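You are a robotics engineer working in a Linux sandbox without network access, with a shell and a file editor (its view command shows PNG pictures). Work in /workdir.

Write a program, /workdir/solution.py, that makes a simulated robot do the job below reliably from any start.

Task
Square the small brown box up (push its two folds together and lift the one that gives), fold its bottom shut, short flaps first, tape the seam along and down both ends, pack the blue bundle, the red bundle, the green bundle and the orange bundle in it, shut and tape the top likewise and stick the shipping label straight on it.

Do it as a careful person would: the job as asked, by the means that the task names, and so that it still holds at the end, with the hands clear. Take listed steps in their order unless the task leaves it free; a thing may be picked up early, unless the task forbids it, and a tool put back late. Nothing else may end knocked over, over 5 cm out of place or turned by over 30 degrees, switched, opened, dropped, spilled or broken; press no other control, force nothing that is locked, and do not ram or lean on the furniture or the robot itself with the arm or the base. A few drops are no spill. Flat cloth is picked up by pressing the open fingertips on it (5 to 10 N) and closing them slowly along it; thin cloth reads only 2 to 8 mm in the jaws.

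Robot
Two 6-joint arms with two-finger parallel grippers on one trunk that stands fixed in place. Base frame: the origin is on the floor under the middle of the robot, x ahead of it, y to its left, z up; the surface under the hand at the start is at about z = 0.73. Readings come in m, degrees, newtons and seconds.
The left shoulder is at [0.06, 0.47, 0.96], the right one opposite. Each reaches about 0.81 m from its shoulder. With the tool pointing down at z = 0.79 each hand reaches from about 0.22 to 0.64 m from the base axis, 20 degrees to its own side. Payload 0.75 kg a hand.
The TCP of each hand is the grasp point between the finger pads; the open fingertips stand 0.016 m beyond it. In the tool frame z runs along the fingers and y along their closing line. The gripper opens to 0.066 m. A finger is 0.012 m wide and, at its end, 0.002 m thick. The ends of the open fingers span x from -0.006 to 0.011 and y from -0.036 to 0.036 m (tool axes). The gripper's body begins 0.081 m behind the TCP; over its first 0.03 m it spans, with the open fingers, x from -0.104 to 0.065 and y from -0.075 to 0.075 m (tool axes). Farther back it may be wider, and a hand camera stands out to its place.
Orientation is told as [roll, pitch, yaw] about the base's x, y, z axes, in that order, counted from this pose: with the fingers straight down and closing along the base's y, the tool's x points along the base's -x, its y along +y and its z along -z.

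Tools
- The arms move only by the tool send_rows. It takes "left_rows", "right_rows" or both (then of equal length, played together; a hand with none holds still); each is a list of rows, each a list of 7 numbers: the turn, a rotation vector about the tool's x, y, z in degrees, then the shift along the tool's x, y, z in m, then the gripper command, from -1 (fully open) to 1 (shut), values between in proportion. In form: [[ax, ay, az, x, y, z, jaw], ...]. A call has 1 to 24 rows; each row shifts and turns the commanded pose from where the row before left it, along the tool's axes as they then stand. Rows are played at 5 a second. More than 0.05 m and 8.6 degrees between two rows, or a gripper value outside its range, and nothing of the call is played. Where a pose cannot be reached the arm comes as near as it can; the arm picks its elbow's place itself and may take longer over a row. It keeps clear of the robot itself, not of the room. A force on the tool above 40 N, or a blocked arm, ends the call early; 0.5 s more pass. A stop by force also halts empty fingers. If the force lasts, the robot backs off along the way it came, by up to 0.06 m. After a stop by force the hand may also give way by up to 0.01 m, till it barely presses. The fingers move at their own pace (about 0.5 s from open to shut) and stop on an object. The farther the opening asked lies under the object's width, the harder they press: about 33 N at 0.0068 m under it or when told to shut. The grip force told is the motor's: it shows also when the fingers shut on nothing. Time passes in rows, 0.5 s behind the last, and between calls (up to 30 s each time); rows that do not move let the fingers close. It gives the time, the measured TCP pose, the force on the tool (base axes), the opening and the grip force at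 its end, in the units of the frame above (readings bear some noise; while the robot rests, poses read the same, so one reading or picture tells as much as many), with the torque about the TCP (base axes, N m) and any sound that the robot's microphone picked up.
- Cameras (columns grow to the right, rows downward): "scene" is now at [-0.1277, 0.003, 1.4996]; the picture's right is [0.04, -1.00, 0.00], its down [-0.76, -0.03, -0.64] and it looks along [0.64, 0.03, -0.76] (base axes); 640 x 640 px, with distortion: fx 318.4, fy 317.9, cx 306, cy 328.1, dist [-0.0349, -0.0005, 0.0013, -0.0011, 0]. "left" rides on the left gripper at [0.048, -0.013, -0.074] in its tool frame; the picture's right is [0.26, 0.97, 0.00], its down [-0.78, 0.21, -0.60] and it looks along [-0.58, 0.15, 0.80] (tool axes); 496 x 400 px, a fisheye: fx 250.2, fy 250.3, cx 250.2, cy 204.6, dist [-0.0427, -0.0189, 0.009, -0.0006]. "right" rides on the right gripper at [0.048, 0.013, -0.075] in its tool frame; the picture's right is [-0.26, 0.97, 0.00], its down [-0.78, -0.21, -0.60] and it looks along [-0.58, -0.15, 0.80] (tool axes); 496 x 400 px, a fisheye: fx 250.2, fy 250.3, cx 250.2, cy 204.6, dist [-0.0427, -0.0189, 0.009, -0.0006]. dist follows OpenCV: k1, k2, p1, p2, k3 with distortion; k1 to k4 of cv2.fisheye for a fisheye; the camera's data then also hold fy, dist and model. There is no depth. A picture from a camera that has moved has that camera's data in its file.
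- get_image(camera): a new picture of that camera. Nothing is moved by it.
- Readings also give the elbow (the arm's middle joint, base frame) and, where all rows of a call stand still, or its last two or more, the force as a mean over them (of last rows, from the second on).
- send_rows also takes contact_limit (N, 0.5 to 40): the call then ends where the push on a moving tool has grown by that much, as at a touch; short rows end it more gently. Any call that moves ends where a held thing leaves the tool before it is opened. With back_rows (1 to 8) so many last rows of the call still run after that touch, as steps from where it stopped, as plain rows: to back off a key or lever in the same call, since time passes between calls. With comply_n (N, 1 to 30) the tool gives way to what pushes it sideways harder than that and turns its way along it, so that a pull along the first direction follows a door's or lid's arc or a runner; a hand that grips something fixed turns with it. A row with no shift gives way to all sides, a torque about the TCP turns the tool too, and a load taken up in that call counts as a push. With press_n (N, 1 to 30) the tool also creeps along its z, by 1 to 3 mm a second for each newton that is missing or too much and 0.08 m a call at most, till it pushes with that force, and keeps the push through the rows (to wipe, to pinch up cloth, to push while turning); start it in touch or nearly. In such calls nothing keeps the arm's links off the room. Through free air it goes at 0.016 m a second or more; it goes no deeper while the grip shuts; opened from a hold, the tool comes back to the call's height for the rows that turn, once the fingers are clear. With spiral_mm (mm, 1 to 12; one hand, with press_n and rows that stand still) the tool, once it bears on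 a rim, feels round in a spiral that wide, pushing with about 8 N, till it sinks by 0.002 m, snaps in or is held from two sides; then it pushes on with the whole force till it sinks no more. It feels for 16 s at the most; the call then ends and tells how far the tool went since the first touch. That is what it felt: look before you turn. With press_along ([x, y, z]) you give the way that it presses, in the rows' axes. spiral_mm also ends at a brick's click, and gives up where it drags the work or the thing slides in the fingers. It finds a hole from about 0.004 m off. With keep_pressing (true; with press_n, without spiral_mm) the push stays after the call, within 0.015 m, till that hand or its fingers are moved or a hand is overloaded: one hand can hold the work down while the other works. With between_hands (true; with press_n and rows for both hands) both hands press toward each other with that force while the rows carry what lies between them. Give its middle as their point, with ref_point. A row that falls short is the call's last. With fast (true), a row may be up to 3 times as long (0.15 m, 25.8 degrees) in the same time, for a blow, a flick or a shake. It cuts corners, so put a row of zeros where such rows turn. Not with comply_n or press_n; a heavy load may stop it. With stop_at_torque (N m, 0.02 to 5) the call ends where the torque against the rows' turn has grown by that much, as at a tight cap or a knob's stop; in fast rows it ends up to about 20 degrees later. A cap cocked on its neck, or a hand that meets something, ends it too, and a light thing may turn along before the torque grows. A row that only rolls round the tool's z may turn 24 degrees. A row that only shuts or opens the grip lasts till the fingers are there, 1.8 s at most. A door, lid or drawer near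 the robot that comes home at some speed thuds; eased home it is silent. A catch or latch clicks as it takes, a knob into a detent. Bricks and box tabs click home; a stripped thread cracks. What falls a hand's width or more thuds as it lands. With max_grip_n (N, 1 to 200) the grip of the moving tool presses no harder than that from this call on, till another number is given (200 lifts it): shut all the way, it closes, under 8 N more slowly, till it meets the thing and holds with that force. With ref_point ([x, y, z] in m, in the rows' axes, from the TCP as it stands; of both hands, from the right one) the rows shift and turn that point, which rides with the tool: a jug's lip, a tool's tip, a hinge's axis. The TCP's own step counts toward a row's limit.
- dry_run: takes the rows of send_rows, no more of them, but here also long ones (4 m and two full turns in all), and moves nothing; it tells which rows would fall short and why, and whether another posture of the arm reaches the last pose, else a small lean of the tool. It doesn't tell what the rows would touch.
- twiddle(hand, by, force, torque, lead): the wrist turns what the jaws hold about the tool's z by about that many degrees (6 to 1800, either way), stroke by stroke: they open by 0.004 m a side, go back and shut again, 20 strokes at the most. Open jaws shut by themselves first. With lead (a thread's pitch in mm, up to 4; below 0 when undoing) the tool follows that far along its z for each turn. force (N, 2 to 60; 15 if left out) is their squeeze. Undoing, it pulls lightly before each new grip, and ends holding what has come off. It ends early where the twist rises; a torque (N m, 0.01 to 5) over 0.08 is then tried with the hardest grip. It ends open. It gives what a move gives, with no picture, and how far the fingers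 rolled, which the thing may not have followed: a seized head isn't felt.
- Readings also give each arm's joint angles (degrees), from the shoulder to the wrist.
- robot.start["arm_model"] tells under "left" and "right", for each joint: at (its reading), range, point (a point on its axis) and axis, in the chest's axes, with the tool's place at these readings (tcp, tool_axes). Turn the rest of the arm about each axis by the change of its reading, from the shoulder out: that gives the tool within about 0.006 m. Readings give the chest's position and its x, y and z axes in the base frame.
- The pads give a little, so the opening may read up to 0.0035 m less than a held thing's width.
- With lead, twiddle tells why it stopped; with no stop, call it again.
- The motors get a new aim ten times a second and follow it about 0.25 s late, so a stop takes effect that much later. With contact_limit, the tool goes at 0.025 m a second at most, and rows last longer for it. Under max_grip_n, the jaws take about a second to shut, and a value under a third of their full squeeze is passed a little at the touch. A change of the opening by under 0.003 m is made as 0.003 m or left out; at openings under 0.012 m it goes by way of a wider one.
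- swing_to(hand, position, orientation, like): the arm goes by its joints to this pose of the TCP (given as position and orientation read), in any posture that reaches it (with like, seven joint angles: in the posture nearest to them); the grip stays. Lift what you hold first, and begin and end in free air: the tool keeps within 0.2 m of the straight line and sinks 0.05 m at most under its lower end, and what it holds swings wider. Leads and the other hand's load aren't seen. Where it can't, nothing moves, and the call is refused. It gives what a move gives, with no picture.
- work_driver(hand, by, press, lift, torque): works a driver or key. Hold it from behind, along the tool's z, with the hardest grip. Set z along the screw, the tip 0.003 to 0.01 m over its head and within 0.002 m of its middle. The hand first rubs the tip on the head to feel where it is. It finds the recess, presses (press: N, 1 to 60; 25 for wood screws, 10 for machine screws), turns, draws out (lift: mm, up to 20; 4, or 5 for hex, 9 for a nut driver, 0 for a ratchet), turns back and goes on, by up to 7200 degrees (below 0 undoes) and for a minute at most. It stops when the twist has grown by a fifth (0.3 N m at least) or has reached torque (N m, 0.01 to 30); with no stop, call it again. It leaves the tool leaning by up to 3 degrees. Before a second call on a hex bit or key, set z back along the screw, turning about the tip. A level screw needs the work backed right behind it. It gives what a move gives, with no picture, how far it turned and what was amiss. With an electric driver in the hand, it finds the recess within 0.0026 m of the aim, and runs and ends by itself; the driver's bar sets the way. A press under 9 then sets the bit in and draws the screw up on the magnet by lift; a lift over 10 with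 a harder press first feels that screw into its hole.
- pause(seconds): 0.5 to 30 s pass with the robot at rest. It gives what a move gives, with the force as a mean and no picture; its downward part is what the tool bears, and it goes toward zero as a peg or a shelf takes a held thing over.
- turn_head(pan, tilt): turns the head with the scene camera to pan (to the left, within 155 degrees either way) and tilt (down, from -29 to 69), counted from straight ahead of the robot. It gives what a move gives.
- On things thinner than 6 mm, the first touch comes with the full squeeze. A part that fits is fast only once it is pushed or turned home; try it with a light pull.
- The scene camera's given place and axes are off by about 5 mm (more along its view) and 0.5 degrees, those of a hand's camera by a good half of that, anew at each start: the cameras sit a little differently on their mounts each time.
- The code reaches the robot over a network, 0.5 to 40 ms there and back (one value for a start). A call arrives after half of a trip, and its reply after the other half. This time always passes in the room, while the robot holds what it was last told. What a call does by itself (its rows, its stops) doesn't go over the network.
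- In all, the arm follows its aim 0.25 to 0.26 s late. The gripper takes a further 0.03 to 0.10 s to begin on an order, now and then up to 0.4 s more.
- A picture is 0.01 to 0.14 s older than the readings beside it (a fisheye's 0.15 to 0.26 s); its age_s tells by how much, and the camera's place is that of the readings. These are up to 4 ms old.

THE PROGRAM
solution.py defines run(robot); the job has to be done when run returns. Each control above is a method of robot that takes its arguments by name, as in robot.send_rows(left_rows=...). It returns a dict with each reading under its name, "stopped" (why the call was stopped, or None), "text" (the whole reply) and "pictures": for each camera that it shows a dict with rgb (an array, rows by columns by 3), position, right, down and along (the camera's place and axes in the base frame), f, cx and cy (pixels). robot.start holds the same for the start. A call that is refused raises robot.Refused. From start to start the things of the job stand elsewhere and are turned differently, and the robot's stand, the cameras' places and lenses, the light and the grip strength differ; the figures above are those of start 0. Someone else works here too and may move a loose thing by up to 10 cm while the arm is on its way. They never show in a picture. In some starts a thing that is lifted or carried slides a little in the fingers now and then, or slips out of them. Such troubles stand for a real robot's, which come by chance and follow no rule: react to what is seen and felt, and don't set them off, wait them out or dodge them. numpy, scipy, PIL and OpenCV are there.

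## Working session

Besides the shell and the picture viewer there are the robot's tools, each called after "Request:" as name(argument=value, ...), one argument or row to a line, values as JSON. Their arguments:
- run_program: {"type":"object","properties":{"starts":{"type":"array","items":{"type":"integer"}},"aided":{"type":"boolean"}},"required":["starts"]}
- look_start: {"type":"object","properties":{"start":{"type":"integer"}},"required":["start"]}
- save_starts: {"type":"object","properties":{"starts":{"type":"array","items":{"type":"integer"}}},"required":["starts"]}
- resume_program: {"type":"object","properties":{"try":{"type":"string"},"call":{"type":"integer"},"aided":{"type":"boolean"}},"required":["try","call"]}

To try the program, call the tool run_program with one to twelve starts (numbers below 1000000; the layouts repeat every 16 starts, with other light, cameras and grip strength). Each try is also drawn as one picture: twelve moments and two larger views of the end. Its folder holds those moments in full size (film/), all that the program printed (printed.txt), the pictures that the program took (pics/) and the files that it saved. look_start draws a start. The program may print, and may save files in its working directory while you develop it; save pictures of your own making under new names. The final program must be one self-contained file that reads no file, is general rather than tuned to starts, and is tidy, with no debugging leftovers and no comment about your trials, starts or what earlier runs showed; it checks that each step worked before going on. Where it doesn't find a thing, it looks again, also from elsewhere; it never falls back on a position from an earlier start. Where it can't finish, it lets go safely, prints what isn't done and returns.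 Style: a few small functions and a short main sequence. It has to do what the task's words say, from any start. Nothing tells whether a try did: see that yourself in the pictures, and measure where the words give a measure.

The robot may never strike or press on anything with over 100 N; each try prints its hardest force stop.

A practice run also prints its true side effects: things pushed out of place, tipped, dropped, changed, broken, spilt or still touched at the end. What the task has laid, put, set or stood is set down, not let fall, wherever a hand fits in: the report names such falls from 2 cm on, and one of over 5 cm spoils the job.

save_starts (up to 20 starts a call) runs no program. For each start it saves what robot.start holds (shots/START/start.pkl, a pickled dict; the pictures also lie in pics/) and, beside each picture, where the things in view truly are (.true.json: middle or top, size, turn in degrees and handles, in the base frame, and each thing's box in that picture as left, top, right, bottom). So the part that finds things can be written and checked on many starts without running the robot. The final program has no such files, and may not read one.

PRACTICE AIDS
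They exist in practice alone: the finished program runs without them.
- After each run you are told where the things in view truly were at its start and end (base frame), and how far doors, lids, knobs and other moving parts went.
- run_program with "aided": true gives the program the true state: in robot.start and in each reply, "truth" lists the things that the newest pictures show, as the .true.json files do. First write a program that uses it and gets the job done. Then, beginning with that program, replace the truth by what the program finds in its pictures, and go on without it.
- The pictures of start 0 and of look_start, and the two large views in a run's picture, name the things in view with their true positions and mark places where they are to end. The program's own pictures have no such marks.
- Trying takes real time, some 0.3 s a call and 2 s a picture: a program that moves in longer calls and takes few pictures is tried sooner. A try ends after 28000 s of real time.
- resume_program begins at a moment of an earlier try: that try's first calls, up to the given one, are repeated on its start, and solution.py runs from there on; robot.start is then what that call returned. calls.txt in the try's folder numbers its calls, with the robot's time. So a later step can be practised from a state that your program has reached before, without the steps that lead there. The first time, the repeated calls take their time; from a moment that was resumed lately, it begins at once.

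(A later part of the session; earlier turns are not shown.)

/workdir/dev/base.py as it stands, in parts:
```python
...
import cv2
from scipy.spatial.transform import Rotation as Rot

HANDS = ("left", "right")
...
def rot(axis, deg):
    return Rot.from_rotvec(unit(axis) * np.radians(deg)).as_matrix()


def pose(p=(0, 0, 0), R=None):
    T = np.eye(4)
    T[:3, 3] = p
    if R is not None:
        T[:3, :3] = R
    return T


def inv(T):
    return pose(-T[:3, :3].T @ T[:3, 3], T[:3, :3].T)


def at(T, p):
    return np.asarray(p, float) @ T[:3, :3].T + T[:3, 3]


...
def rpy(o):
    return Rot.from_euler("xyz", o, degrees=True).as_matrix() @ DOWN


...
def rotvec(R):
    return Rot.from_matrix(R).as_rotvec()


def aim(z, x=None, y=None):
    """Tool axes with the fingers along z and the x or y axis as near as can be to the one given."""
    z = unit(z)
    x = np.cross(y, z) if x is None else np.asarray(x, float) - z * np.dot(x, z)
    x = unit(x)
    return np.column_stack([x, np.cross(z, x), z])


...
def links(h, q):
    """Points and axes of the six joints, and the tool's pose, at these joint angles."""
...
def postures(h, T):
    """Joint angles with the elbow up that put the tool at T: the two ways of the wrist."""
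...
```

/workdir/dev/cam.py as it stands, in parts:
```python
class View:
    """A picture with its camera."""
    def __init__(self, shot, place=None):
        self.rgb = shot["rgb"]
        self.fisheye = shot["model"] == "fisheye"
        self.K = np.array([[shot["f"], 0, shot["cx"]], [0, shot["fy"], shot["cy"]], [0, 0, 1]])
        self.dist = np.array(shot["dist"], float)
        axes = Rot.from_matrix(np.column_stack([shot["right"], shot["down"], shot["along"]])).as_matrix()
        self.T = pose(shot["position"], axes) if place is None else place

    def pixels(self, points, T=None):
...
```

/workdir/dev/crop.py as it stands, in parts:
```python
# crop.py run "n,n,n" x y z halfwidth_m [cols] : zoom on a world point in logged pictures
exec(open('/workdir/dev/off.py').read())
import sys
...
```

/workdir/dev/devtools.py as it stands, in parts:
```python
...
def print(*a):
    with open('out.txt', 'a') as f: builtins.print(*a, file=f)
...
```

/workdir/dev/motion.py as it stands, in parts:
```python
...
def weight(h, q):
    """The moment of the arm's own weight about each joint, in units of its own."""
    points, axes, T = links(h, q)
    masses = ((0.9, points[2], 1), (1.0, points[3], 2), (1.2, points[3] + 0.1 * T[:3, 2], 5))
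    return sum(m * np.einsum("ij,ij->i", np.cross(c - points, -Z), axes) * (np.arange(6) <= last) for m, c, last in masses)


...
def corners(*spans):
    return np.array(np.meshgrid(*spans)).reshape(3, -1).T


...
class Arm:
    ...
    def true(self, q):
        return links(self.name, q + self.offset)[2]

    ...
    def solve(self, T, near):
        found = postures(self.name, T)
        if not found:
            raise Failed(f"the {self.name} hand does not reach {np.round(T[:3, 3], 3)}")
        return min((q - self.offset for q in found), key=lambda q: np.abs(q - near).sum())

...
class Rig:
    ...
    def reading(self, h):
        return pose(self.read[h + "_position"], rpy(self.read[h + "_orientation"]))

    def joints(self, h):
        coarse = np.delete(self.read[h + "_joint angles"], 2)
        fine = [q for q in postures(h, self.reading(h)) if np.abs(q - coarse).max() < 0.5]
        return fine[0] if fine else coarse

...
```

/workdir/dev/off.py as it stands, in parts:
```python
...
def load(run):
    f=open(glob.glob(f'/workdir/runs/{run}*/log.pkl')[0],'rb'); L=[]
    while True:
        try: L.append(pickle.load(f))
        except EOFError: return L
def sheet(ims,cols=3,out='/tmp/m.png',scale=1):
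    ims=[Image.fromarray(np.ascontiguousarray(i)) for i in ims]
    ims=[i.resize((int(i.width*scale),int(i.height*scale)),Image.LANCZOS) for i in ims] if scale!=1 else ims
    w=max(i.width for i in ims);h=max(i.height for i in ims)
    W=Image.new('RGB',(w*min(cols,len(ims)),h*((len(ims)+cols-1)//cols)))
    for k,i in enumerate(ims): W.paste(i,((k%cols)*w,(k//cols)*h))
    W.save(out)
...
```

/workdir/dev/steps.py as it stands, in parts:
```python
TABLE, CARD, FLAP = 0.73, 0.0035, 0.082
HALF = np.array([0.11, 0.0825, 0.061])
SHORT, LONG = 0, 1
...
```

View /tmp/m.png

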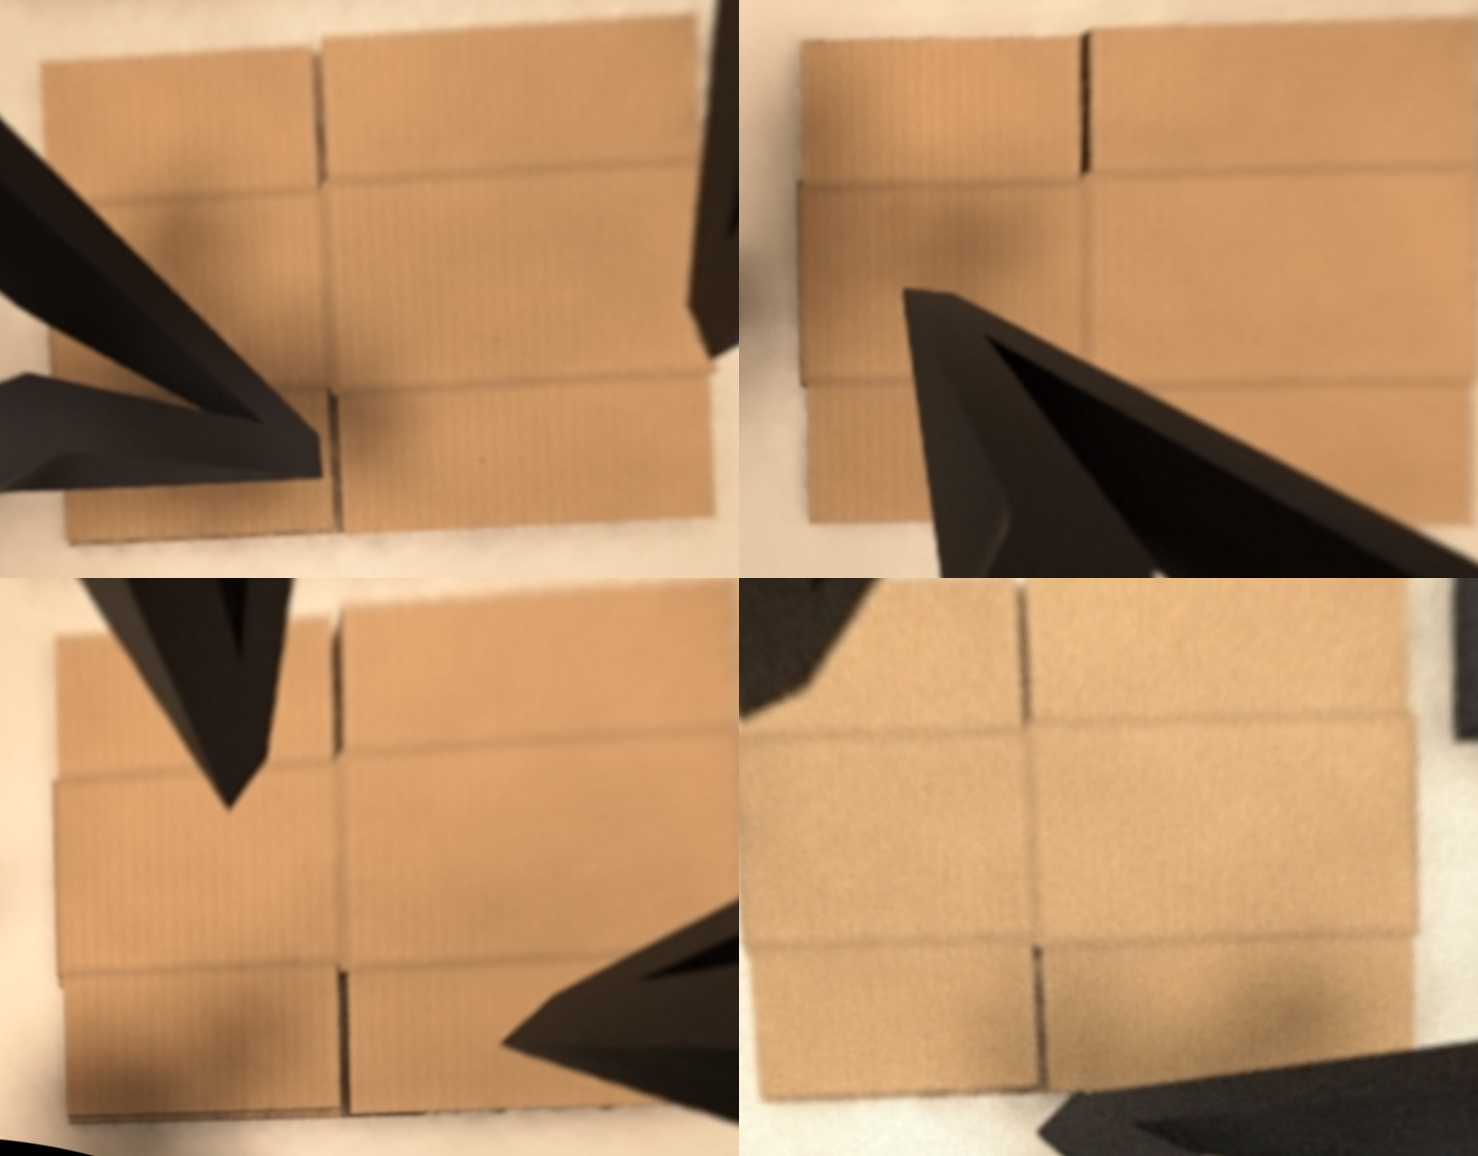

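```bash
cd /workdir; cat dev/box.py; python3 - <<'EOF'
import json
for k in (1,15,3):
  for c in ('scene','right'):
    d=json.load(open(f'shots/{k}/pics/000_{c}.true.json')); d=d if isinstance(d,list) else d['things']
    if k==15:
        for t in d: print({a:b for a,b in t.items() if a not in('box',)})
EOF
```

```text
TABLE, CARD, FLAP = 0.73, 0.0035, 0.082
HALF = np.array([0.11, 0.0825, 0.061])
SHORT, LONG = 0, 1


def flap_point(kind, side, end, angle, out, along_hinge=0.0, lift=CARD / 2):
    """A point of a flap's outer face in the box's frame, this far out from its hinge."""
    a, n = np.radians(angle), side * np.eye(3)[kind]
    hinge = n * (HALF[kind] + CARD / 2) + end * Z * (0.061 if kind == LONG else 0.057) + along_hinge * np.eye(3)[1 - kind]
    return hinge + out * (end * Z * np.cos(a) - n * np.sin(a)) + lift * (n * np.cos(a) + end * Z * np.sin(a))


def tip(p, R):
    return pose(np.asarray(p, float) - 0.016 * R[:, 2], R)
{'name': 'small brown box', 'centre': [0.446, 0.022, 0.732], 'size': [0.22, 0.121, 0.004], 'yaw': -90.0, 'tilt': 0, 'foot_top_z': [0.73, 0.733]}
{'name': 'blue bundle', 'centre': [0.291, 0.351, 0.78], 'size': [0.147, 0.037, 0.1], 'yaw': -101.0, 'tilt': 0, 'foot_top_z': [0.73, 0.83]}
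{'name': 'small brown box inside', 'top': [0.391, 0.022, 0.816], 'size': [0.208, 0.153], 'yaw': -90.0}
{'name': 'red bundle', 'centre': [0.411, 0.281, 0.78], 'size': [0.147, 0.037, 0.1], 'yaw': -86.0, 'tilt': 0, 'foot_top_z': [0.73, 0.83]}
{'name': 'green bundle', 'centre': [0.484, 0.33, 0.78], 'size': [0.147, 0.037, 0.1], 'yaw': -79.0, 'tilt': 0, 'foot_top_z': [0.73, 0.83]}
{'name': 'orange bundle', 'centre': [0.586, 0.354, 0.78], 'size': [0.147, 0.037, 0.1], 'yaw': 112.0, 'tilt': 0, 'foot_top_z': [0.73, 0.83]}
{'name': 'shipping label', 'centre': [0.521, -0.34, 0.805], 'size': [0.076, 0.114, 0.0], 'yaw': -90.0, 'tilt': 0, 'foot_top_z': [0.804, 0.806]}
{'name': 'small brown box left bottom flap', 'centre': [0.347, 0.05, 0.739], 'handles': [[0.314, 0.024, 0.739]], 'moves': 'turns', 'axis': [0.0, -1.0, 0.03], 'pivot': [0.389, 0.05, 0.739], 'now': 0.0, 'shut_open': [90.0, 0.0]}
{'name': 'small brown box front bottom flap', 'centre': [0.343, 0.022, 0.732], 'handles': [[0.31, 0.058, 0.732]], 'moves': 'turns', 'axis': [0.0, 1.0, 0.0], 'pivot': [0.385, 0.022, 0.732], 'now': 0.0, 'shut_open': [90.0, 0.0]}
{'name': 'small brown box left wall', 'centre': [0.446, 0.05, 0.739], 'moves': 'turns', 'axis': [-1.0, 0.0, 0.0], 'pivot': [0.446, -0.032, 0.74], 'now': 2.0, 'shut_open': [90.0, 0.0]}
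{'name': 'small brown box back bottom flap', 'centre': [0.343, -0.142, 0.741], 'handles': [[0.31, -0.178, 0.741]], 'moves': 'turns', 'axis': [0.0, -1.0, 0.0], 'pivot': [0.385, -0.142, 0.741], 'now': 0.0, 'shut_open': [90.0, 0.0]}
{'name': 'small brown box back wall', 'centre': [0.446, -0.142, 0.741], 'moves': 'turns', 'axis': [-1.0, 0.0, 0.0], 'pivot': [0.446, -0.252, 0.739], 'now': 178.0, 'shut_open': [90.0, 0.0]}
{'name': 'small brown box left top flap', 'centre': [0.545, 0.05, 0.739], 'handles': [[0.578, 0.05, 0.739]], 'moves': 'turns', 'axis': [0.0, 1.0, -0.03], 'pivot': [0.503, 0.05, 0.739], 'now': 0.0, 'shut_open': [90.0, 0.0]}
{'name': 'small brown box front top flap', 'centre': [0.549, 0.022, 0.732], 'handles': [[0.582, 0.022, 0.732]], 'moves': 'turns', 'axis': [0.0, -1.0, 0.0], 'pivot': [0.507, 0.022, 0.732], 'now': 0.0, 'shut_open': [90.0, 0.0]}
{'name': 'small brown box back top flap', 'centre': [0.549, -0.142, 0.741], 'handles': [[0.582, -0.142, 0.741]], 'moves': 'turns', 'axis': [0.0, 1.0, 0.0], 'pivot': [0.507, -0.142, 0.741], 'now': 0.0, 'shut_open': [90.0, 0.0]}
{'name': 'leaflet', 'centre': [0.735, -0.06, 0.863], 'size': [0.42, 0.193, 0.265], 'yaw': -90.0, 'tilt': 0, 'foot_top_z': [0.73, 0.995]}
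{'name': 'small brown box', 'centre': [0.446, 0.022, 0.732], 'size': [0.22, 0.121, 0.004], 'yaw': -90.0, 'tilt': 0, 'foot_top_z': [0.73, 0.733]}
{'name': 'blue bundle', 'centre': [0.291, 0.351, 0.78], 'size': [0.147, 0.037, 0.1], 'yaw': -101.0, 'tilt': 0, 'foot_top_z': [0.73, 0.83]}
{'name': 'small brown box inside', 'top': [0.391, 0.022, 0.816], 'size': [0.208, 0.153], 'yaw': -90.0}
{'name': 'red bundle', 'centre': [0.411, 0.281, 0.78], 'size': [0.147, 0.037, 0.1], 'yaw': -86.0, 'tilt': 0, 'foot_top_z': [0.73, 0.83]}
{'name': 'green bundle', 'centre': [0.484, 0.33, 0.78], 'size': [0.147, 0.037, 0.1], 'yaw': -79.0, 'tilt': 0, 'foot_top_z': [0.73, 0.83]}
{'name': 'orange bundle', 'centre': [0.586, 0.354, 0.78], 'size': [0.147, 0.037, 0.1], 'yaw': 112.0, 'tilt': 0, 'foot_top_z': [0.73, 0.83]}
{'name': 'shipping label', 'centre': [0.521, -0.34, 0.805], 'size': [0.076, 0.114, 0.0], 'yaw': -90.0, 'tilt': 0, 'foot_top_z': [0.804, 0.806]}
{'name': 'small brown box left bottom flap', 'centre': [0.347, 0.05, 0.739], 'handles': [[0.314, 0.024, 0.739]], 'moves': 'turns', 'axis': [0.0, -1.0, 0.03], 'pivot': [0.389, 0.05, 0.739], 'now': 0.0, 'shut_open': [90.0, 0.0]}
{'name': 'small brown box front bottom flap', 'centre': [0.343, 0.022, 0.732], 'handles': [[0.31, 0.058, 0.732]], 'moves': 'turns', 'axis': [0.0, 1.0, 0.0], 'pivot': [0.385, 0.022, 0.732], 'now': 0.0, 'shut_open': [90.0, 0.0]}
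{'name': 'small brown box left wall', 'centre': [0.446, 0.05, 0.739], 'moves': 'turns', 'axis': [-1.0, 0.0, 0.0], 'pivot': [0.446, -0.032, 0.74], 'now': 2.0, 'shut_open': [90.0, 0.0]}
{'name': 'small brown box back bottom flap', 'centre': [0.343, -0.142, 0.741], 'handles': [[0.31, -0.178, 0.741]], 'moves': 'turns', 'axis': [0.0, -1.0, 0.0], 'pivot': [0.385, -0.142, 0.741], 'now': 0.0, 'shut_open': [90.0, 0.0]}
{'name': 'small brown box back wall', 'centre': [0.446, -0.142, 0.741], 'moves': 'turns', 'axis': [-1.0, 0.0, 0.0], 'pivot': [0.446, -0.252, 0.739], 'now': 178.0, 'shut_open': [90.0, 0.0]}
{'name': 'small brown box left top flap', 'centre': [0.545, 0.05, 0.739], 'handles': [[0.578, 0.05, 0.739]], 'moves': 'turns', 'axis': [0.0, 1.0, -0.03], 'pivot': [0.503, 0.05, 0.739], 'now': 0.0, 'shut_open': [90.0, 0.0]}
{'name': 'small brown box front top flap', 'centre': [0.549, 0.022, 0.732], 'handles': [[0.582, 0.022, 0.732]], 'moves': 'turns', 'axis': [0.0, -1.0, 0.0], 'pivot': [0.507, 0.022, 0.732], 'now': 0.0, 'shut_open': [90.0, 0.0]}
{'name': 'small brown box back top flap', 'centre': [0.549, -0.142, 0.741], 'handles': [[0.582, -0.142, 0.741]], 'moves': 'turns', 'axis': [0.0, 1.0, 0.0], 'pivot': [0.507, -0.142, 0.741], 'now': 0.0, 'shut_open': [90.0, 0.0]}
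{'name': 'leaflet', 'centre': [0.735, -0.06, 0.863], 'size': [0.42, 0.193, 0.265], 'yaw': -90.0, 'tilt': 0, 'foot_top_z': [0.73, 0.995]}
```

```bash
cd /workdir; cat > dev/vision.py <<'EOF'


def sample(image, pixels):
    """The image's values at these places; naught outside of it."""
    flat = pixels.reshape(-1, 2).astype(np.float32)
    grid = np.vstack([flat, np.zeros((-len(flat) % 256, 2), np.float32)]).reshape(-1, 256, 2)
    out = cv2.remap(image, grid[..., 0], grid[..., 1], cv2.INTER_LINEAR).reshape((-1,) + image.shape[2:])
    return out[:len(flat)].reshape(pixels.shape[:-1] + image.shape[2:])


def ramp(value, low, high):
    return np.clip((value - low) / (high - low), 0, 1)


def panels(opening=90.0, upper=(0, 0), lower=(0, 0)):
    """The box's walls and flaps as blocks (pose, half sizes) in its own frame; flaps are told as short, long."""
    d = rot(Z, 180 - opening) @ X
    blocks = []
    for kind, run, normal, centre in ((SHORT, d, np.cross(d, Z), HALF[0] * X), (LONG, X, Y, HALF[1] * d)):
        for side in (1, -1):
            n, half, height = side * normal, HALF[1 - kind], (0.057, 0.061)[kind]
            middle = side * centre + n * CARD / 2
            blocks.append((pose(middle, aim(Z, x=run)), (half, CARD / 2, height)))
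            for end, flaps in ((1, upper), (-1, lower)):
                a = np.radians(flaps[kind])
                out = end * Z * np.cos(a) - n * np.sin(a)
                blocks.append((pose(middle + end * height * Z + out * FLAP / 2, aim(out, x=run)), (half - 0.002, CARD / 2, FLAP / 2)))
    return blocks


def placed(T, blocks):
    return [(T @ B, half) for B, half in blocks]


def depths(blocks, eye, rays):
    """How far each ray goes till it meets a block."""
    nearest = np.full(len(rays), np.inf)
    for B, half in blocks:
        o, d = at(inv(B), eye), rays @ B[:3, :3] + 1e-12
        a, b = (-np.array(half) - o) / d, (np.array(half) - o) / d
        enter, leave = np.minimum(a, b).max(axis=1), np.maximum(a, b).min(axis=1)
        nearest = np.where((enter < leave) & (enter > 0), np.minimum(nearest, enter), nearest)
    return nearest


def outline(blocks, eye, others=(), step=0.008):
    """Points on the blocks' outline as seen from the eye: block, place in it, and the direction out of the outline."""
    index, local, run = [], [], []
    for i, (B, half) in enumerate(blocks):
        for axis in range(3):
            count = int(2 * half[axis] / step)
            for signs in corners((-1, 1), (-1, 1), 0)[:4 * bool(count)]:
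                index += [i] * count
                local += [np.roll([s, *signs[:2]], axis) * half for s in (np.arange(count) + 0.5) * 2 / count - 1]
                run += [B[:3, axis]] * count
    index, local = np.array(index), np.array(local)
    rays = spots(blocks, index, local) - eye
    far = np.linalg.norm(rays, axis=1)
    rays, side = rays / far[:, None], np.cross(run, rays)
    side /= np.linalg.norm(side, axis=1, keepdims=True) + 1e-9
    a, b = (depths(blocks, eye, rays + k * side) for k in (3e-4, -3e-4))
    side *= np.where(np.isinf(a), 1, -1)[:, None]
    keep = (np.isinf(a) != np.isinf(b)) & (np.abs(np.minimum(a, b) - far) < 0.01)
    keep &= np.isinf(depths(blocks, eye, rays + 0.015 * side)) & (depths(others, eye, rays + 0.01 * side) > far)
    return index[keep], local[keep], side[keep]


def spots(blocks, index, local):
    T = np.array([B for B, _ in blocks])[index]
    return np.einsum("nij,nj->ni", T[:, :3, :3], local) + T[:, :3, 3]


def edges(view, T, likeness, blocks, others, reach):
    """Where, within reach (pixels) of the blocks' outline, the picture steps from the thing's colour to another."""
    index, local, side = outline(blocks, T[:3, 3], others)
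    points = spots(blocks, index, local)
    px = view.pixels(points, T)
    normal = view.pixels(points + 0.001 * side, T) - px
    normal /= np.linalg.norm(normal, axis=1, keepdims=True) + 1e-9
    offsets = np.arange(-reach - 5, reach + 5.1, 0.5)
    line = px[:, None] + offsets[:, None] * normal[:, None]
    like, colour = sample(likeness, line), sample(view.tone, line)
    step = convolve1d(like, np.r_[-np.ones(8), 0, np.ones(8)] / 8, axis=1)
    change = np.linalg.norm(np.gradient(colour, axis=1), axis=2)
    score = np.maximum(step, 0) * change * np.exp(-(offsets / reach) ** 2)
    rows, k = np.arange(len(px)), score[:, 10:-10].argmax(axis=1) + 10
    around = k[:, None] + np.arange(-4, 5)
    weights = change[rows[:, None], around] ** 2 + 1e-9
    target = px + normal * ((offsets[around] * weights).sum(axis=1) / weights.sum(axis=1))[:, None]
    shown = (colour[rows, k + 7].max(axis=1) > view.dark) & (colour[rows, k - 7].max(axis=1) > view.dark)
    keep = shown & (step[rows, k] > 0.25)
    return index[keep], local[keep], normal[keep], target[keep]


def fit(model, guess, spread, views, likenesses, reaches, others=()):
    """Adjusts the model's numbers till its outline lies on the pictures' edges; model gives blocks and camera poses."""
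    p, spread = np.array(guess, float), np.array(spread, float)
    for reach in reaches:
        blocks, cameras = model(p)
        found = [edges(view, T, like, blocks, others, reach) for view, T, like in zip(views, cameras, likenesses)]

        def misses(p):
            blocks, cameras = model(p)
            return [((view.pixels(spots(blocks, index, local), T) - target) * normal).sum(axis=1)
                    for view, T, (index, local, normal, target) in zip(views, cameras, found)]
        for _ in range(3):
            r = np.concatenate(misses(p))
            J = np.column_stack([(np.concatenate(misses(p + 0.01 * d)) - r) / 0.01 for d in np.diag(spread)])
            w = 1 / (1 + (4 * r / reach) ** 2) / (0.5 * reach) ** 2
            p = p - spread * np.linalg.solve(J.T @ (w[:, None] * J) + np.eye(len(p)), J.T @ (w * r) + (p - guess) / spread)
    return p, misses(p)


def cardboard(view):
    r, g, b = np.moveaxis(view.tone + 1, 2, 0)
    hue = (g - b) / np.maximum(r - b, 1)
    return (ramp((r - b) / r, 0.25, 0.45) * ramp(hue, 0.2, 0.35) * ramp(hue, 0.85, 0.7) * ramp(r, 50, 80)).astype(np.float32)
EOF
sed -i 's/^        self.rgb = shot\["rgb"\]/        self.rgb = shot["rgb"]\n        self.tone, self.dark = cv2.GaussianBlur(self.rgb.astype(np.float32), (0, 0), 0.7), 75/' dev/cam.py
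sed -i 's/^from scipy.spatial.transform import Rotation as Rot/from scipy.ndimage import convolve1d\nfrom scipy.spatial.transform import Rotation as Rot/' dev/base.py
cat > dev/calan.py <<'EOF'
exec(open('/workdir/dev/off.py').read()); exec(open('/workdir/dev/vision.py').read())
def twist(v): return pose(v[:3],Rot.from_rotvec(np.radians(v[3:])).as_matrix())
def flat_frame(x,y,yaw):
    "from the truth: front wall centre, yaw"
    return pose([x,y,TABLE+CARD],rot(Z,yaw+90))@pose([0,-.0825*np.cos(np.radians(2)),.0825*np.sin(np.radians(2))],np.column_stack([Y,Z,X]))
def joints_of(e,h):
    rd=e['read']; coarse=np.delete(rd[h+'_joint angles'],2); T=pose(rd[h+'_position'],rpy(rd[h+'_orientation']))
    return coarse,T
def overlay(v,T,blocks,like=None,up=1,reach=3):
    im=cv2.resize(v.rgb,None,fx=up,fy=up,interpolation=cv2.INTER_CUBIC)
    i,l,s=outline(blocks,T[:3,3],step=0.004)
    for p in v.pixels(spots(blocks,i,l),T): cv2.circle(im,tuple(np.round(((p+.5)*up-.5)*16).astype(int)),10,(0,255,0),-1,cv2.LINE_AA,4)
    if like is not None:
        for p in edges(v,T,like,blocks,(),reach)[3]: cv2.circle(im,tuple(np.round(((p+.5)*up-.5)*16).astype(int)),16,(0,0,255),-1,cv2.LINE_AA,4)
    return im
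EOF
cat > /tmp/a.py <<'EOF'
exec(open('dev/calan.py').read())
import time
out={}
for run,F in (('003_start15',flat_frame(.446,.022,-90)),('003_start2',flat_frame(.446,.023,-90))):
    L=load(run); P=[e for e in L if 'pic' in e and e['pic']['model']=='fisheye']; B=placed(F,panels(2)); ims=[]; R=[]
    for k,e in enumerate(P):
        v=View(e['pic']); like=cardboard(v); t0=time.time()
        p,m=fit(lambda p:(B,[v.T@twist(p)]),np.zeros(6),[.012]*3+[3]*3,[v],[like],(30,20,10,5,3,2,2))
        h='left' if k<16 else 'right'; T=v.T@twist(p); R.append(dict(h=h,e={k:x for k,x in e.items() if k!='pic'},given=v.T,true=T,n=(abs(m[0])<1).sum()))
        print(run,h[0],len(m[0]),(abs(m[0])<1).sum(),round(np.median(abs(m[0])),2),np.round(p[:3]*1000,1),np.round(p[3:],1),np.round(joints_of(e,h)[0]).astype(int)) if run.endswith('15') else None
        ims.append(overlay(v,T,B,like))
    out[run]=R
    if run.endswith('15'): sheet(ims[::3],4,scale=.8)
pickle.dump(out,open('/tmp/cal003.pkl','wb')); print(time.time()-t0)
EOF
python3 /tmp/a.py
```

```text
003_start15 l 145 141 0.1 [-0.1  2.8  6.8] [ 1.6 -2.   0.5] [  6  12 122  61  60 -59]
003_start15 l 139 137 0.16 [ 0.6 -4.1  2.5] [-0.1 -2.1  0.4] [ 21  31  70  29  81 -90]
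003_start15 l 135 126 0.13 [8.7 0.3 2.1] [ 2.  -1.2  0.9] [ 62  12  98 -14  70 -21]
003_start15 l 131 125 0.12 [ 2.4 10.6 -0.8] [2.3 0.4 2.2] [47 41 50 44 90 29]
003_start15 l 125 122 0.07 [-1.4 10.2  2.9] [1.8 1.2 2.5] [51 38 61 33 68 52]
003_start15 l 160 151 0.14 [1.1 2.2 6.5] [ 1.6 -1.8  0.5] [ 26  -2 122  65  55 -52]
003_start15 l 132 130 0.18 [ 7.1 -4.5  4. ] [ 1.3 -2.2  0.3] [ 47  40  50 -14  85 -50]
003_start15 l 112 108 0.13 [2.4 3.7 4.3] [ 2.1 -0.6  1.9] [ 35   8 112  37  62  -2]
003_start15 l 132 115 0.17 [6.7 7.  4.6] [2.3 0.2 1.6] [62 22 90 -2 50 20]
003_start15 l 107 105 0.12 [3.5 0.2 0.8] [ 1.4 -1.8  0.5] [ 26  56  38  48  94 -53]
003_start15 l 129 123 0.16 [ 4.6 -2.8  2.6] [ 0.6 -2.2  0.2] [ 32  22  83  13  77 -72]
003_start15 l 159 158 0.1 [8.4 6.4 0.5] [ 2.2 -0.4  1.9] [ 56  44  44  12 106  12]
003_start15 l 200 200 0.09 [3.5 3.9 4.5] [ 1.8 -1.8  0.9] [ 18   2 116  31  80 -42]
003_start15 l 159 149 0.1 [-6.3  6.3 10.4] [-0.5  1.5  2.7] [ 62  24  77  -7  54 109]
003_start15 l 110 109 0.09 [-1.   2.9  4.3] [1.9 0.4 2.2] [39 53 51 50 64 22]
003_start15 l 144 128 0.14 [ 2.8 -3.   5.7] [-0.7 -2.4 -0.1] [  25   16  109   47   44 -108]
003_start15 r 185 177 0.18 [0.2 4.2 4.4] [ 2.3 -3.1  2.6] [ 41   9 101  20  62 -11]
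003_start15 r 139 136 0.23 [-1.6  6.3  3.7] [ 2.1 -3.5  2.2] [52 23 81 18 65  9]
003_start15 r 141 138 0.14 [4.2 4.7 3.5] [ 2.6 -2.6  3. ] [ 23  -1 133  64  44 -25]
003_start15 r 142 131 0.2 [3.8 1.  4.3] [ 2.4 -2.3  3. ] [ 26   6 123  73  40 -32]
003_start15 r 119 118 0.19 [ 8.1 -0.1  8.6] [-1.5 -4.   1.9] [56  7 98 19 41 94]
003_start15 r 114 107 0.19 [-1.1  5.5 10.1] [ 0.5 -3.7  1.7] [ 61  16  90 -20  62  53]
003_start15 r 118 111 0.18 [4.6 3.7 8.1] [-0.6 -3.7  1.5] [ 57  13 108   3  38  83]
003_start15 r 144 136 0.21 [4.  5.1 4.8] [ 1.9 -3.9  2.4] [24 20 99 57 57 16]
003_start15 r 144 140 0.13 [1.8 4.  5.6] [ 2.6 -1.6  3.1] [ 20  -8 141  58  37 -38]
003_start15 r 228 211 0.44 [ 1.3 -2.9  2.2] [ 1.7 -2.4  3.1] [ 35  24  69   0  91 -43]
003_start15 r 160 148 0.16 [4.8 1.5 5.6] [ 1.1 -3.8  1.8] [ 35  -4 123  60  39  32]
003_start15 r 132 125 0.18 [0.2 9.8 4.7] [ 2.1 -4.1  2.5] [50 36 51  8 99 16]
003_start15 r 135 130 0.16 [1.2 0.4 2.1] [ 2.  -1.8  3.9] [ 27  37  59  14  95 -64]
003_start15 r 129 127 0.22 [-0.8  7.7  3.8] [ 1.9 -3.7  2.2] [50 18 88 14 72 16]
003_start15 r 141 132 0.18 [2.4 0.9 2.9] [ 1.8 -3.2  3.1] [ 16  39  52  24 110 -18]
003_start15 r 124 122 0.2 [ 2.2 -4.   1.4] [ 1.4 -3.2  3.2] [ 48  54  35 -18 109 -28]
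0.20665407180786133
```

View /tmp/m.png

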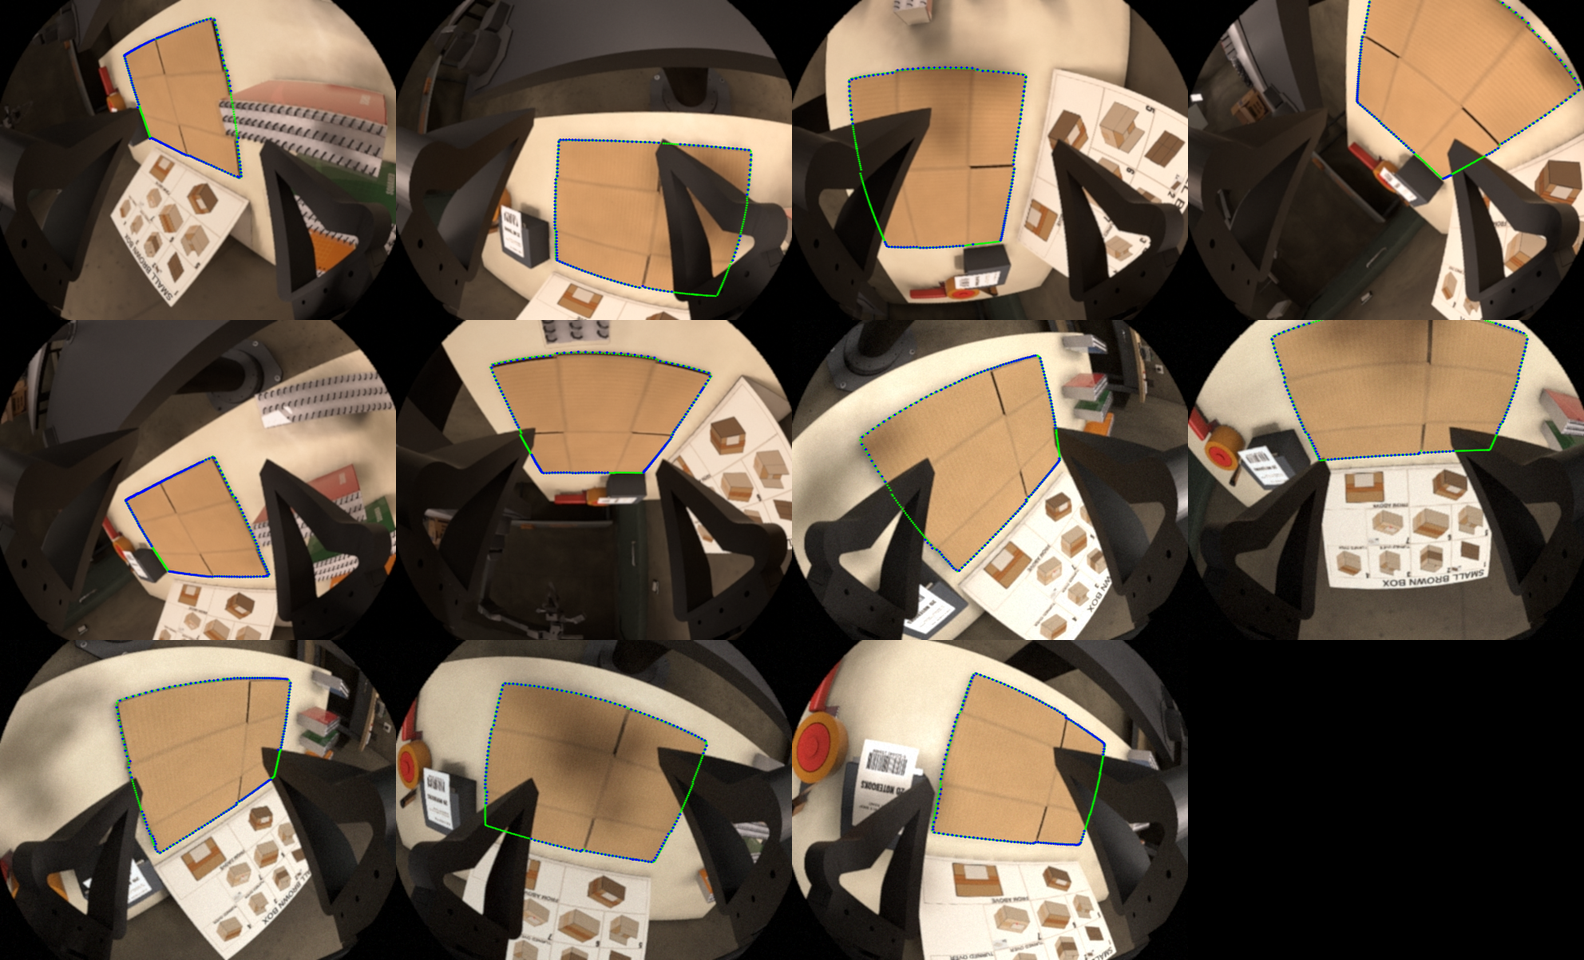

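```bash
cd /workdir; cat > /tmp/b.py <<'EOF'
exec(open('dev/calan.py').read())
from scipy.optimize import least_squares
D=pickle.load(open('/tmp/cal003.pkl','rb'))
def prep(R,h):
    R=[r for r in R if r['h']==h]
    Ms=[inv(joints_of(r['e'],h)[1])@r['given'] for r in R]
    M=pose(np.mean([m[:3,3] for m in Ms],0),Rot.from_matrix([m[:3,:3] for m in Ms]).mean().as_matrix())
    prev=None
    for r in R:
        c=joints_of(r['e'],h)[0]; r['q']=min(postures(h,r['given']@inv(M)),key=lambda q:abs(q-c).max())
        r['way']=np.sign(r['q']-prev) if prev is not None else np.zeros(6); prev=r['q']; r['g']=weight(h,r['q']); r['dq']=r['q']-c
    return R,M
sets={(k,h):prep(R,h) for k,R in D.items() for h in HANDS}
for k,(R,M) in sets.items(): print(k,np.round(np.std([r['dq'] for r in R],0),2),np.round(np.mean([r['dq'] for r in R],0),2))
def res(R,M,h,delta,mount):
    out=[]
    for r in R:
        E=inv(links(h,r['q']+delta(r))[2]@M@twist(mount))@r['true']
        out.append(np.r_[E[:3,3]*1000,np.degrees(rotvec(E[:3,:3]))*4])
    return np.array(out)
for name,n,f in (('off',6,lambda p,r:p),('off+flex',12,lambda p,r:p[:6]+p[6:]*r['g']),('off+sign',12,lambda p,r:p[:6]+p[6:]*np.tanh(r['g']/0.01)),('off+way',12,lambda p,r:p[:6]+p[6:]*r['way']),('off+flex+sign',18,lambda p,r:p[:6]+p[6:12]*r['g']+p[12:]*np.tanh(r['g']/0.01))):
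    print(name)
    for (k,h),(R,M) in sets.items():
        s=least_squares(lambda p:np.r_[res(R,M,h,lambda r:f(p[6:],r),p[:6]).ravel(),p[:3]/.003,p[3:6]/.3,p[6:]/20],np.zeros(6+n),loss='soft_l1')
        e=res(R,M,h,lambda r:f(s.x[6:],r),s.x[:6])
        print('  ',k[4:],h[0],'rms mm',np.round(np.sqrt((e[:,:3]**2).mean()),2),'deg',np.round(np.sqrt((e[:,3:]**2).mean())/4,2),'mount',np.round(s.x[:3]*1000,1),np.round(s.x[3:6],1),*np.round(s.x[6:].reshape(-1,6),2))
EOF
python3 /tmp/b.py
```

```text
('003_start15', 'left') [0.04 0.05 0.12 0.04 0.09 0.07] [-0.08 -0.11  0.09  0.01 -0.01  0.  ]
('003_start15', 'right') [0.04 0.04 0.09 0.06 0.05 0.09] [-0.04 -0.11  0.04 -0.07  0.02  0.07]
('003_start2', 'left') [0.05 0.09 0.18 0.07 0.13 0.09] [-0.07 -0.17  0.21  0.05 -0.06 -0.01]
('003_start2', 'right') [0.06 0.05 0.08 0.13 0.1  0.18] [-0.   -0.08 -0.02 -0.08  0.06  0.12]
off
   start15 l rms mm 2.83 deg 0.29 mount [0.7 0.8 6. ] [0.2 0.5 0.2] [-0.65  0.61 -0.96  0.58  2.56 -2.19]
   start15 r rms mm 1.97 deg 0.33 mount [0.4 2.7 4. ] [ 0.3 -0.2 -0.1] [-0.34  0.87 -1.08 -0.58  2.31  3.94]
   start2 l rms mm 1.51 deg 0.15 mount [0.2 1.3 0.9] [ 0.1 -0.  -0. ] [-0.05 -0.04  0.25  0.88 -1.4   0.84]
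   start2 r rms mm 1.76 deg 0.29 mount [-1.   2.3 -3.5] [0.2 0.1 0.1] [ 0.24  0.59 -0.78 -1.47  1.32  2.91]
off+flex
   start15 l rms mm 2.33 deg 0.33 mount [-0.2  0.5  6.1] [0.2 0.5 0.3] [-0.79  1.29  1.08  0.7   2.77 -2.3 ] [-0.   -0.37 -3.85  2.59  2.22  0.  ]
   start15 r rms mm 1.85 deg 0.3 mount [0.9 2.8 3.5] [ 0.3 -0.1 -0.1] [-0.36  1.62 -0.11 -0.73  2.3   3.88] [-0.   -0.57 -1.69 -3.78  1.31  0.  ]
   start2 l rms mm 1.51 deg 0.12 mount [0.2 1.3 1.2] [ 0.1 -0.  -0. ] [-0.08  0.    0.68  1.   -1.33  0.81] [ 0.   -0.04 -0.71  2.56 -1.72  0.  ]
   start2 r rms mm 1.7 deg 0.27 mount [-0.9  2.4 -3.3] [0.1 0.1 0.1] [ 0.22  0.97  0.38 -1.51  1.42  2.86] [-0.   -0.31 -1.98 -2.08 -0.57  0.  ]
off+sign
   start15 l rms mm 2.86 deg 0.28 mount [0.7 0.8 6.1] [0.2 0.5 0.2] [-0.65  0.3  -0.48  0.64  2.56 -2.19] [-0.    0.3  -0.48  0.12 -0.    0.  ]
   start15 r rms mm 1.96 deg 0.33 mount [0.5 2.8 3.8] [ 0.3 -0.2 -0.2] [-0.34  0.44 -0.53 -0.7   2.25  3.91] [-0.    0.44 -0.53 -0.19 -0.02  0.  ]
   start2 l rms mm 1.51 deg 0.14 mount [0.3 1.3 1.1] [ 0.1 -0.  -0. ] [-0.07 -0.03  0.13  0.95 -1.38  0.82] [ 0.   -0.03  0.13  0.09 -0.08  0.  ]
   start2 r rms mm 1.75 deg 0.29 mount [-1.1  2.4 -3.5] [0.2 0.  0. ] [ 0.24  0.3  -0.39 -1.52  1.3   2.89] [-0.    0.3  -0.39 -0.13 -0.1   0.  ]
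off+way
   start15 l rms mm 2.51 deg 0.29 mount [-0.1  1.6  4.2] [0.2 0.5 0.3] [-0.64  0.93 -1.09  0.61  2.4  -2.33] [-0.23 -0.2  -0.03 -0.19  0.03 -0.16]
   start15 r rms mm 1.93 deg 0.33 mount [0.6 2.8 3.7] [ 0.3 -0.2 -0.2] [-0.36  0.93 -1.08 -0.55  2.28  3.88] [-0.05 -0.06 -0.04 -0.01 -0.07 -0.06]
   start2 l rms mm 1.31 deg 0.14 mount [-0.2  2.2 -0.3] [ 0.1 -0.  -0. ] [-0.02  0.09  0.34  0.91 -1.6   0.73] [-0.16 -0.11 -0.08 -0.12 -0.01  0.03]
   start2 r rms mm 1.73 deg 0.27 mount [-1.   2.3 -3.6] [0.2 0.  0. ] [ 0.22  0.6  -0.78 -1.41  1.3   2.87] [-0.05 -0.01 -0.04 -0.02 -0.17 -0.05]
off+flex+sign
   start15 l rms mm 2.31 deg 0.33 mount [-0.2  0.5  6.1] [0.2 0.5 0.3] [-0.79  0.65  0.58  0.7   2.77 -2.32] [-0.   -0.37 -3.97  1.31  4.7  -0.  ] [-0.    0.65  0.58  0.07 -0.09  0.  ]
   start15 r rms mm 1.83 deg 0.3 mount [0.9 2.8 3.5] [ 0.3 -0.1 -0.1] [-0.36  0.81 -0.04 -0.74  2.32  3.88] [ 0.   -0.57 -1.74 -2.97 -0.68  0.  ] [ 0.    0.81 -0.04 -0.04  0.06  0.  ]
   start2 l rms mm 1.51 deg 0.12 mount [0.2 1.3 1.2] [ 0.1 -0.  -0. ] [-0.08 -0.    0.34  1.02 -1.34  0.81] [-0.   -0.04 -0.72  4.24 -0.88  0.  ] [ 0.   -0.    0.34 -0.09 -0.02  0.  ]
   start2 r rms mm 1.69 deg 0.27 mount [-0.9  2.4 -3.3] [0.2 0.1 0.1] [ 0.21  0.48  0.18 -1.52  1.42  2.86] [ 0.   -0.29 -1.94 -0.09  0.6   0.  ] [-0.    0.48  0.18 -0.11 -0.05  0.  ]
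```

```bash
cd /workdir; cat > /tmp/c.py <<'EOF'
exec(open('/tmp/b.py').read().split("def res(")[0].replace("for k,(R,M) in sets.items(): print","0 and print"))
FF={'003_start15':flat_frame(.446,.022,-90),'003_start2':flat_frame(.446,.023,-90)}
for (k,h),(R,M) in sets.items():
    L={e['n']:e for e in load(k) if 'pic' in e}; B=placed(FF[k],panels(2))
    for r in R:
        v=r['v']=View(L[r['e']['n']]['pic']); i,l,n,t=edges(v,r['true'],cardboard(v),B,(),2); P=spots(B,i,l)
        ok=abs(((v.pixels(P,r['true'])-t)*n).sum(1))<0.8; r['obs']=(P[ok],n[ok],t[ok])
pickle.dump(sets,open('/tmp/sets.pkl','wb'))
def res(R,M,h,delta,mount,bias):
    out=[]
    for r in R:
        P,n,t=r['obs']; out.append(((r['v'].pixels(P,links(h,r['q']+delta(r))[2]@M@twist(mount))-t)*n).sum(1)+bias)
    return out
for name,n,f in (('off',6,lambda p,r:p),('off+flex',12,lambda p,r:p[:6]+p[6:]*r['g']),('off+way',12,lambda p,r:p[:6]+p[6:]*r['way']),('off+flex+way',18,lambda p,r:p[:6]+p[6:12]*r['g']+p[12:]*r['way'])):
    print(name)
    for (k,h),(R,M) in sets.items():
        s=least_squares(lambda p:np.r_[np.concatenate(res(R,M,h,lambda r:f(p[7:],r),p[:6],p[6]))/4,p[:3]/.003,p[3:6]/.3,p[7:]/20],np.zeros(7+n))
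        e=res(R,M,h,lambda r:f(s.x[7:],r),s.x[:6],s.x[6])
        print('  ',k[4:],h[0],'rms px',np.round(np.concatenate(e).std(),2),'mount',np.round(s.x[:3]*1000,1),np.round(s.x[3:7],1),*np.round(s.x[7:].reshape(-1,6),2))
EOF
python3 /tmp/c.py
```

```text
off
   start15 l rms px 0.69 mount [ 1.  -0.   3.3] [-0.   0.1  0.1  1.2] [-0.32 -0.19 -0.27 -0.15  2.15 -1.73]
   start15 r rms px 0.67 mount [-0.6  2.   3. ] [0.2 0.  0.  1.3] [-0.08 -0.05 -0.3  -0.97  1.95  4.13]
   start2 l rms px 0.53 mount [0.6 0.7 0.3] [-0.2 -0.2 -0.1  0.2] [ 0.22 -0.    0.18  0.42 -1.4   1.15]
   start2 r rms px 0.55 mount [-2.   2.7 -3.3] [0.1 0.3 0.2 0.8] [ 0.57 -0.08 -0.26 -1.89  1.14  3.2 ]
off+flex
   start15 l rms px 0.55 mount [0.9 0.1 1.2] [-0.2  0.2  0.1  0.9] [-0.32  1.44 -0.48 -0.13  2.58 -1.75] [-0.   -0.56 -1.22 -1.92 -0.3   0.  ]
   start15 r rms px 0.57 mount [-0.2  3.1 -1.1] [0.1 0.  0.  1.3] [-0.09  1.3  -0.63 -1.03  2.2   4.07] [-0.   -0.36 -0.72 -5.99 -0.6   0.  ]
   start2 l rms px 0.5 mount [0.6 0.7 0.6] [-0.1 -0.2 -0.1  0.3] [ 0.18 -0.62  1.21  0.5  -1.43  1.12] [ 0.    0.35 -1.34  0.57  1.08  0.  ]
   start2 r rms px 0.52 mount [-1.9  3.1 -4.7] [0.1 0.3 0.2 0.8] [ 0.54  0.3   0.02 -1.87  1.26  3.18] [ 0.   -0.06 -0.9  -1.65  0.21  0.  ]
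off+way
   start15 l rms px 0.64 mount [1.1 0.  2.7] [-0.1  0.1  0.1  1.1] [-0.33 -0.02 -0.4  -0.1   2.15 -1.78] [-0.07 -0.05 -0.02 -0.05 -0.04 -0.07]
   start15 r rms px 0.59 mount [-0.4  2.3  2.5] [0.2 0.  0.  1.2] [-0.05  0.12 -0.36 -1.    1.9   4.11] [ 0.06 -0.08 -0.06  0.13 -0.02 -0.06]
   start2 l rms px 0.51 mount [0.6 1.  0.5] [-0.1 -0.2 -0.1  0.2] [ 0.22 -0.09  0.31  0.44 -1.48  1.13] [-0.04 -0.   -0.02 -0.03  0.03 -0.01]
   start2 r rms px 0.51 mount [-1.7  3.1 -3.6] [0.2 0.3 0.2 0.6] [ 0.58  0.05 -0.29 -1.89  1.08  3.17] [ 0.03 -0.03 -0.03  0.09 -0.02 -0.06]
off+flex+way
   start15 l rms px 0.53 mount [1.  0.2 0.9] [-0.2  0.2  0.1  1. ] [-0.34  1.4  -0.42 -0.08  2.53 -1.79] [-0.   -0.56 -1.21 -1.84  0.01  0.  ] [-0.05  0.06  0.05 -0.03  0.01 -0.03]
   start15 r rms px 0.54 mount [-0.1  3.   0.2] [0.1 0.  0.  1.1] [-0.09  1.14 -0.39 -1.01  2.12  4.07] [-0.   -0.36 -0.85 -3.85  0.03  0.  ] [ 0.04 -0.01 -0.03  0.1  -0.01 -0.02]
   start2 l rms px 0.48 mount [0.7 0.8 1. ] [-0.1 -0.2 -0.1  0.2] [ 0.17 -0.63  1.23  0.53 -1.44  1.11] [-0.    0.33 -1.32  1.26  1.44  0.  ] [-0.03 -0.04 -0.04 -0.02  0.02 -0.05]
   start2 r rms px 0.48 mount [-1.7  3.1 -3.5] [0.2 0.2 0.2 0.5] [ 0.54  0.28  0.19 -1.84  1.2   3.19] [-0.   -0.11 -1.01  0.44  0.57 -0.  ] [ 0.04  0.02 -0.01  0.12 -0.   -0.02]
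```

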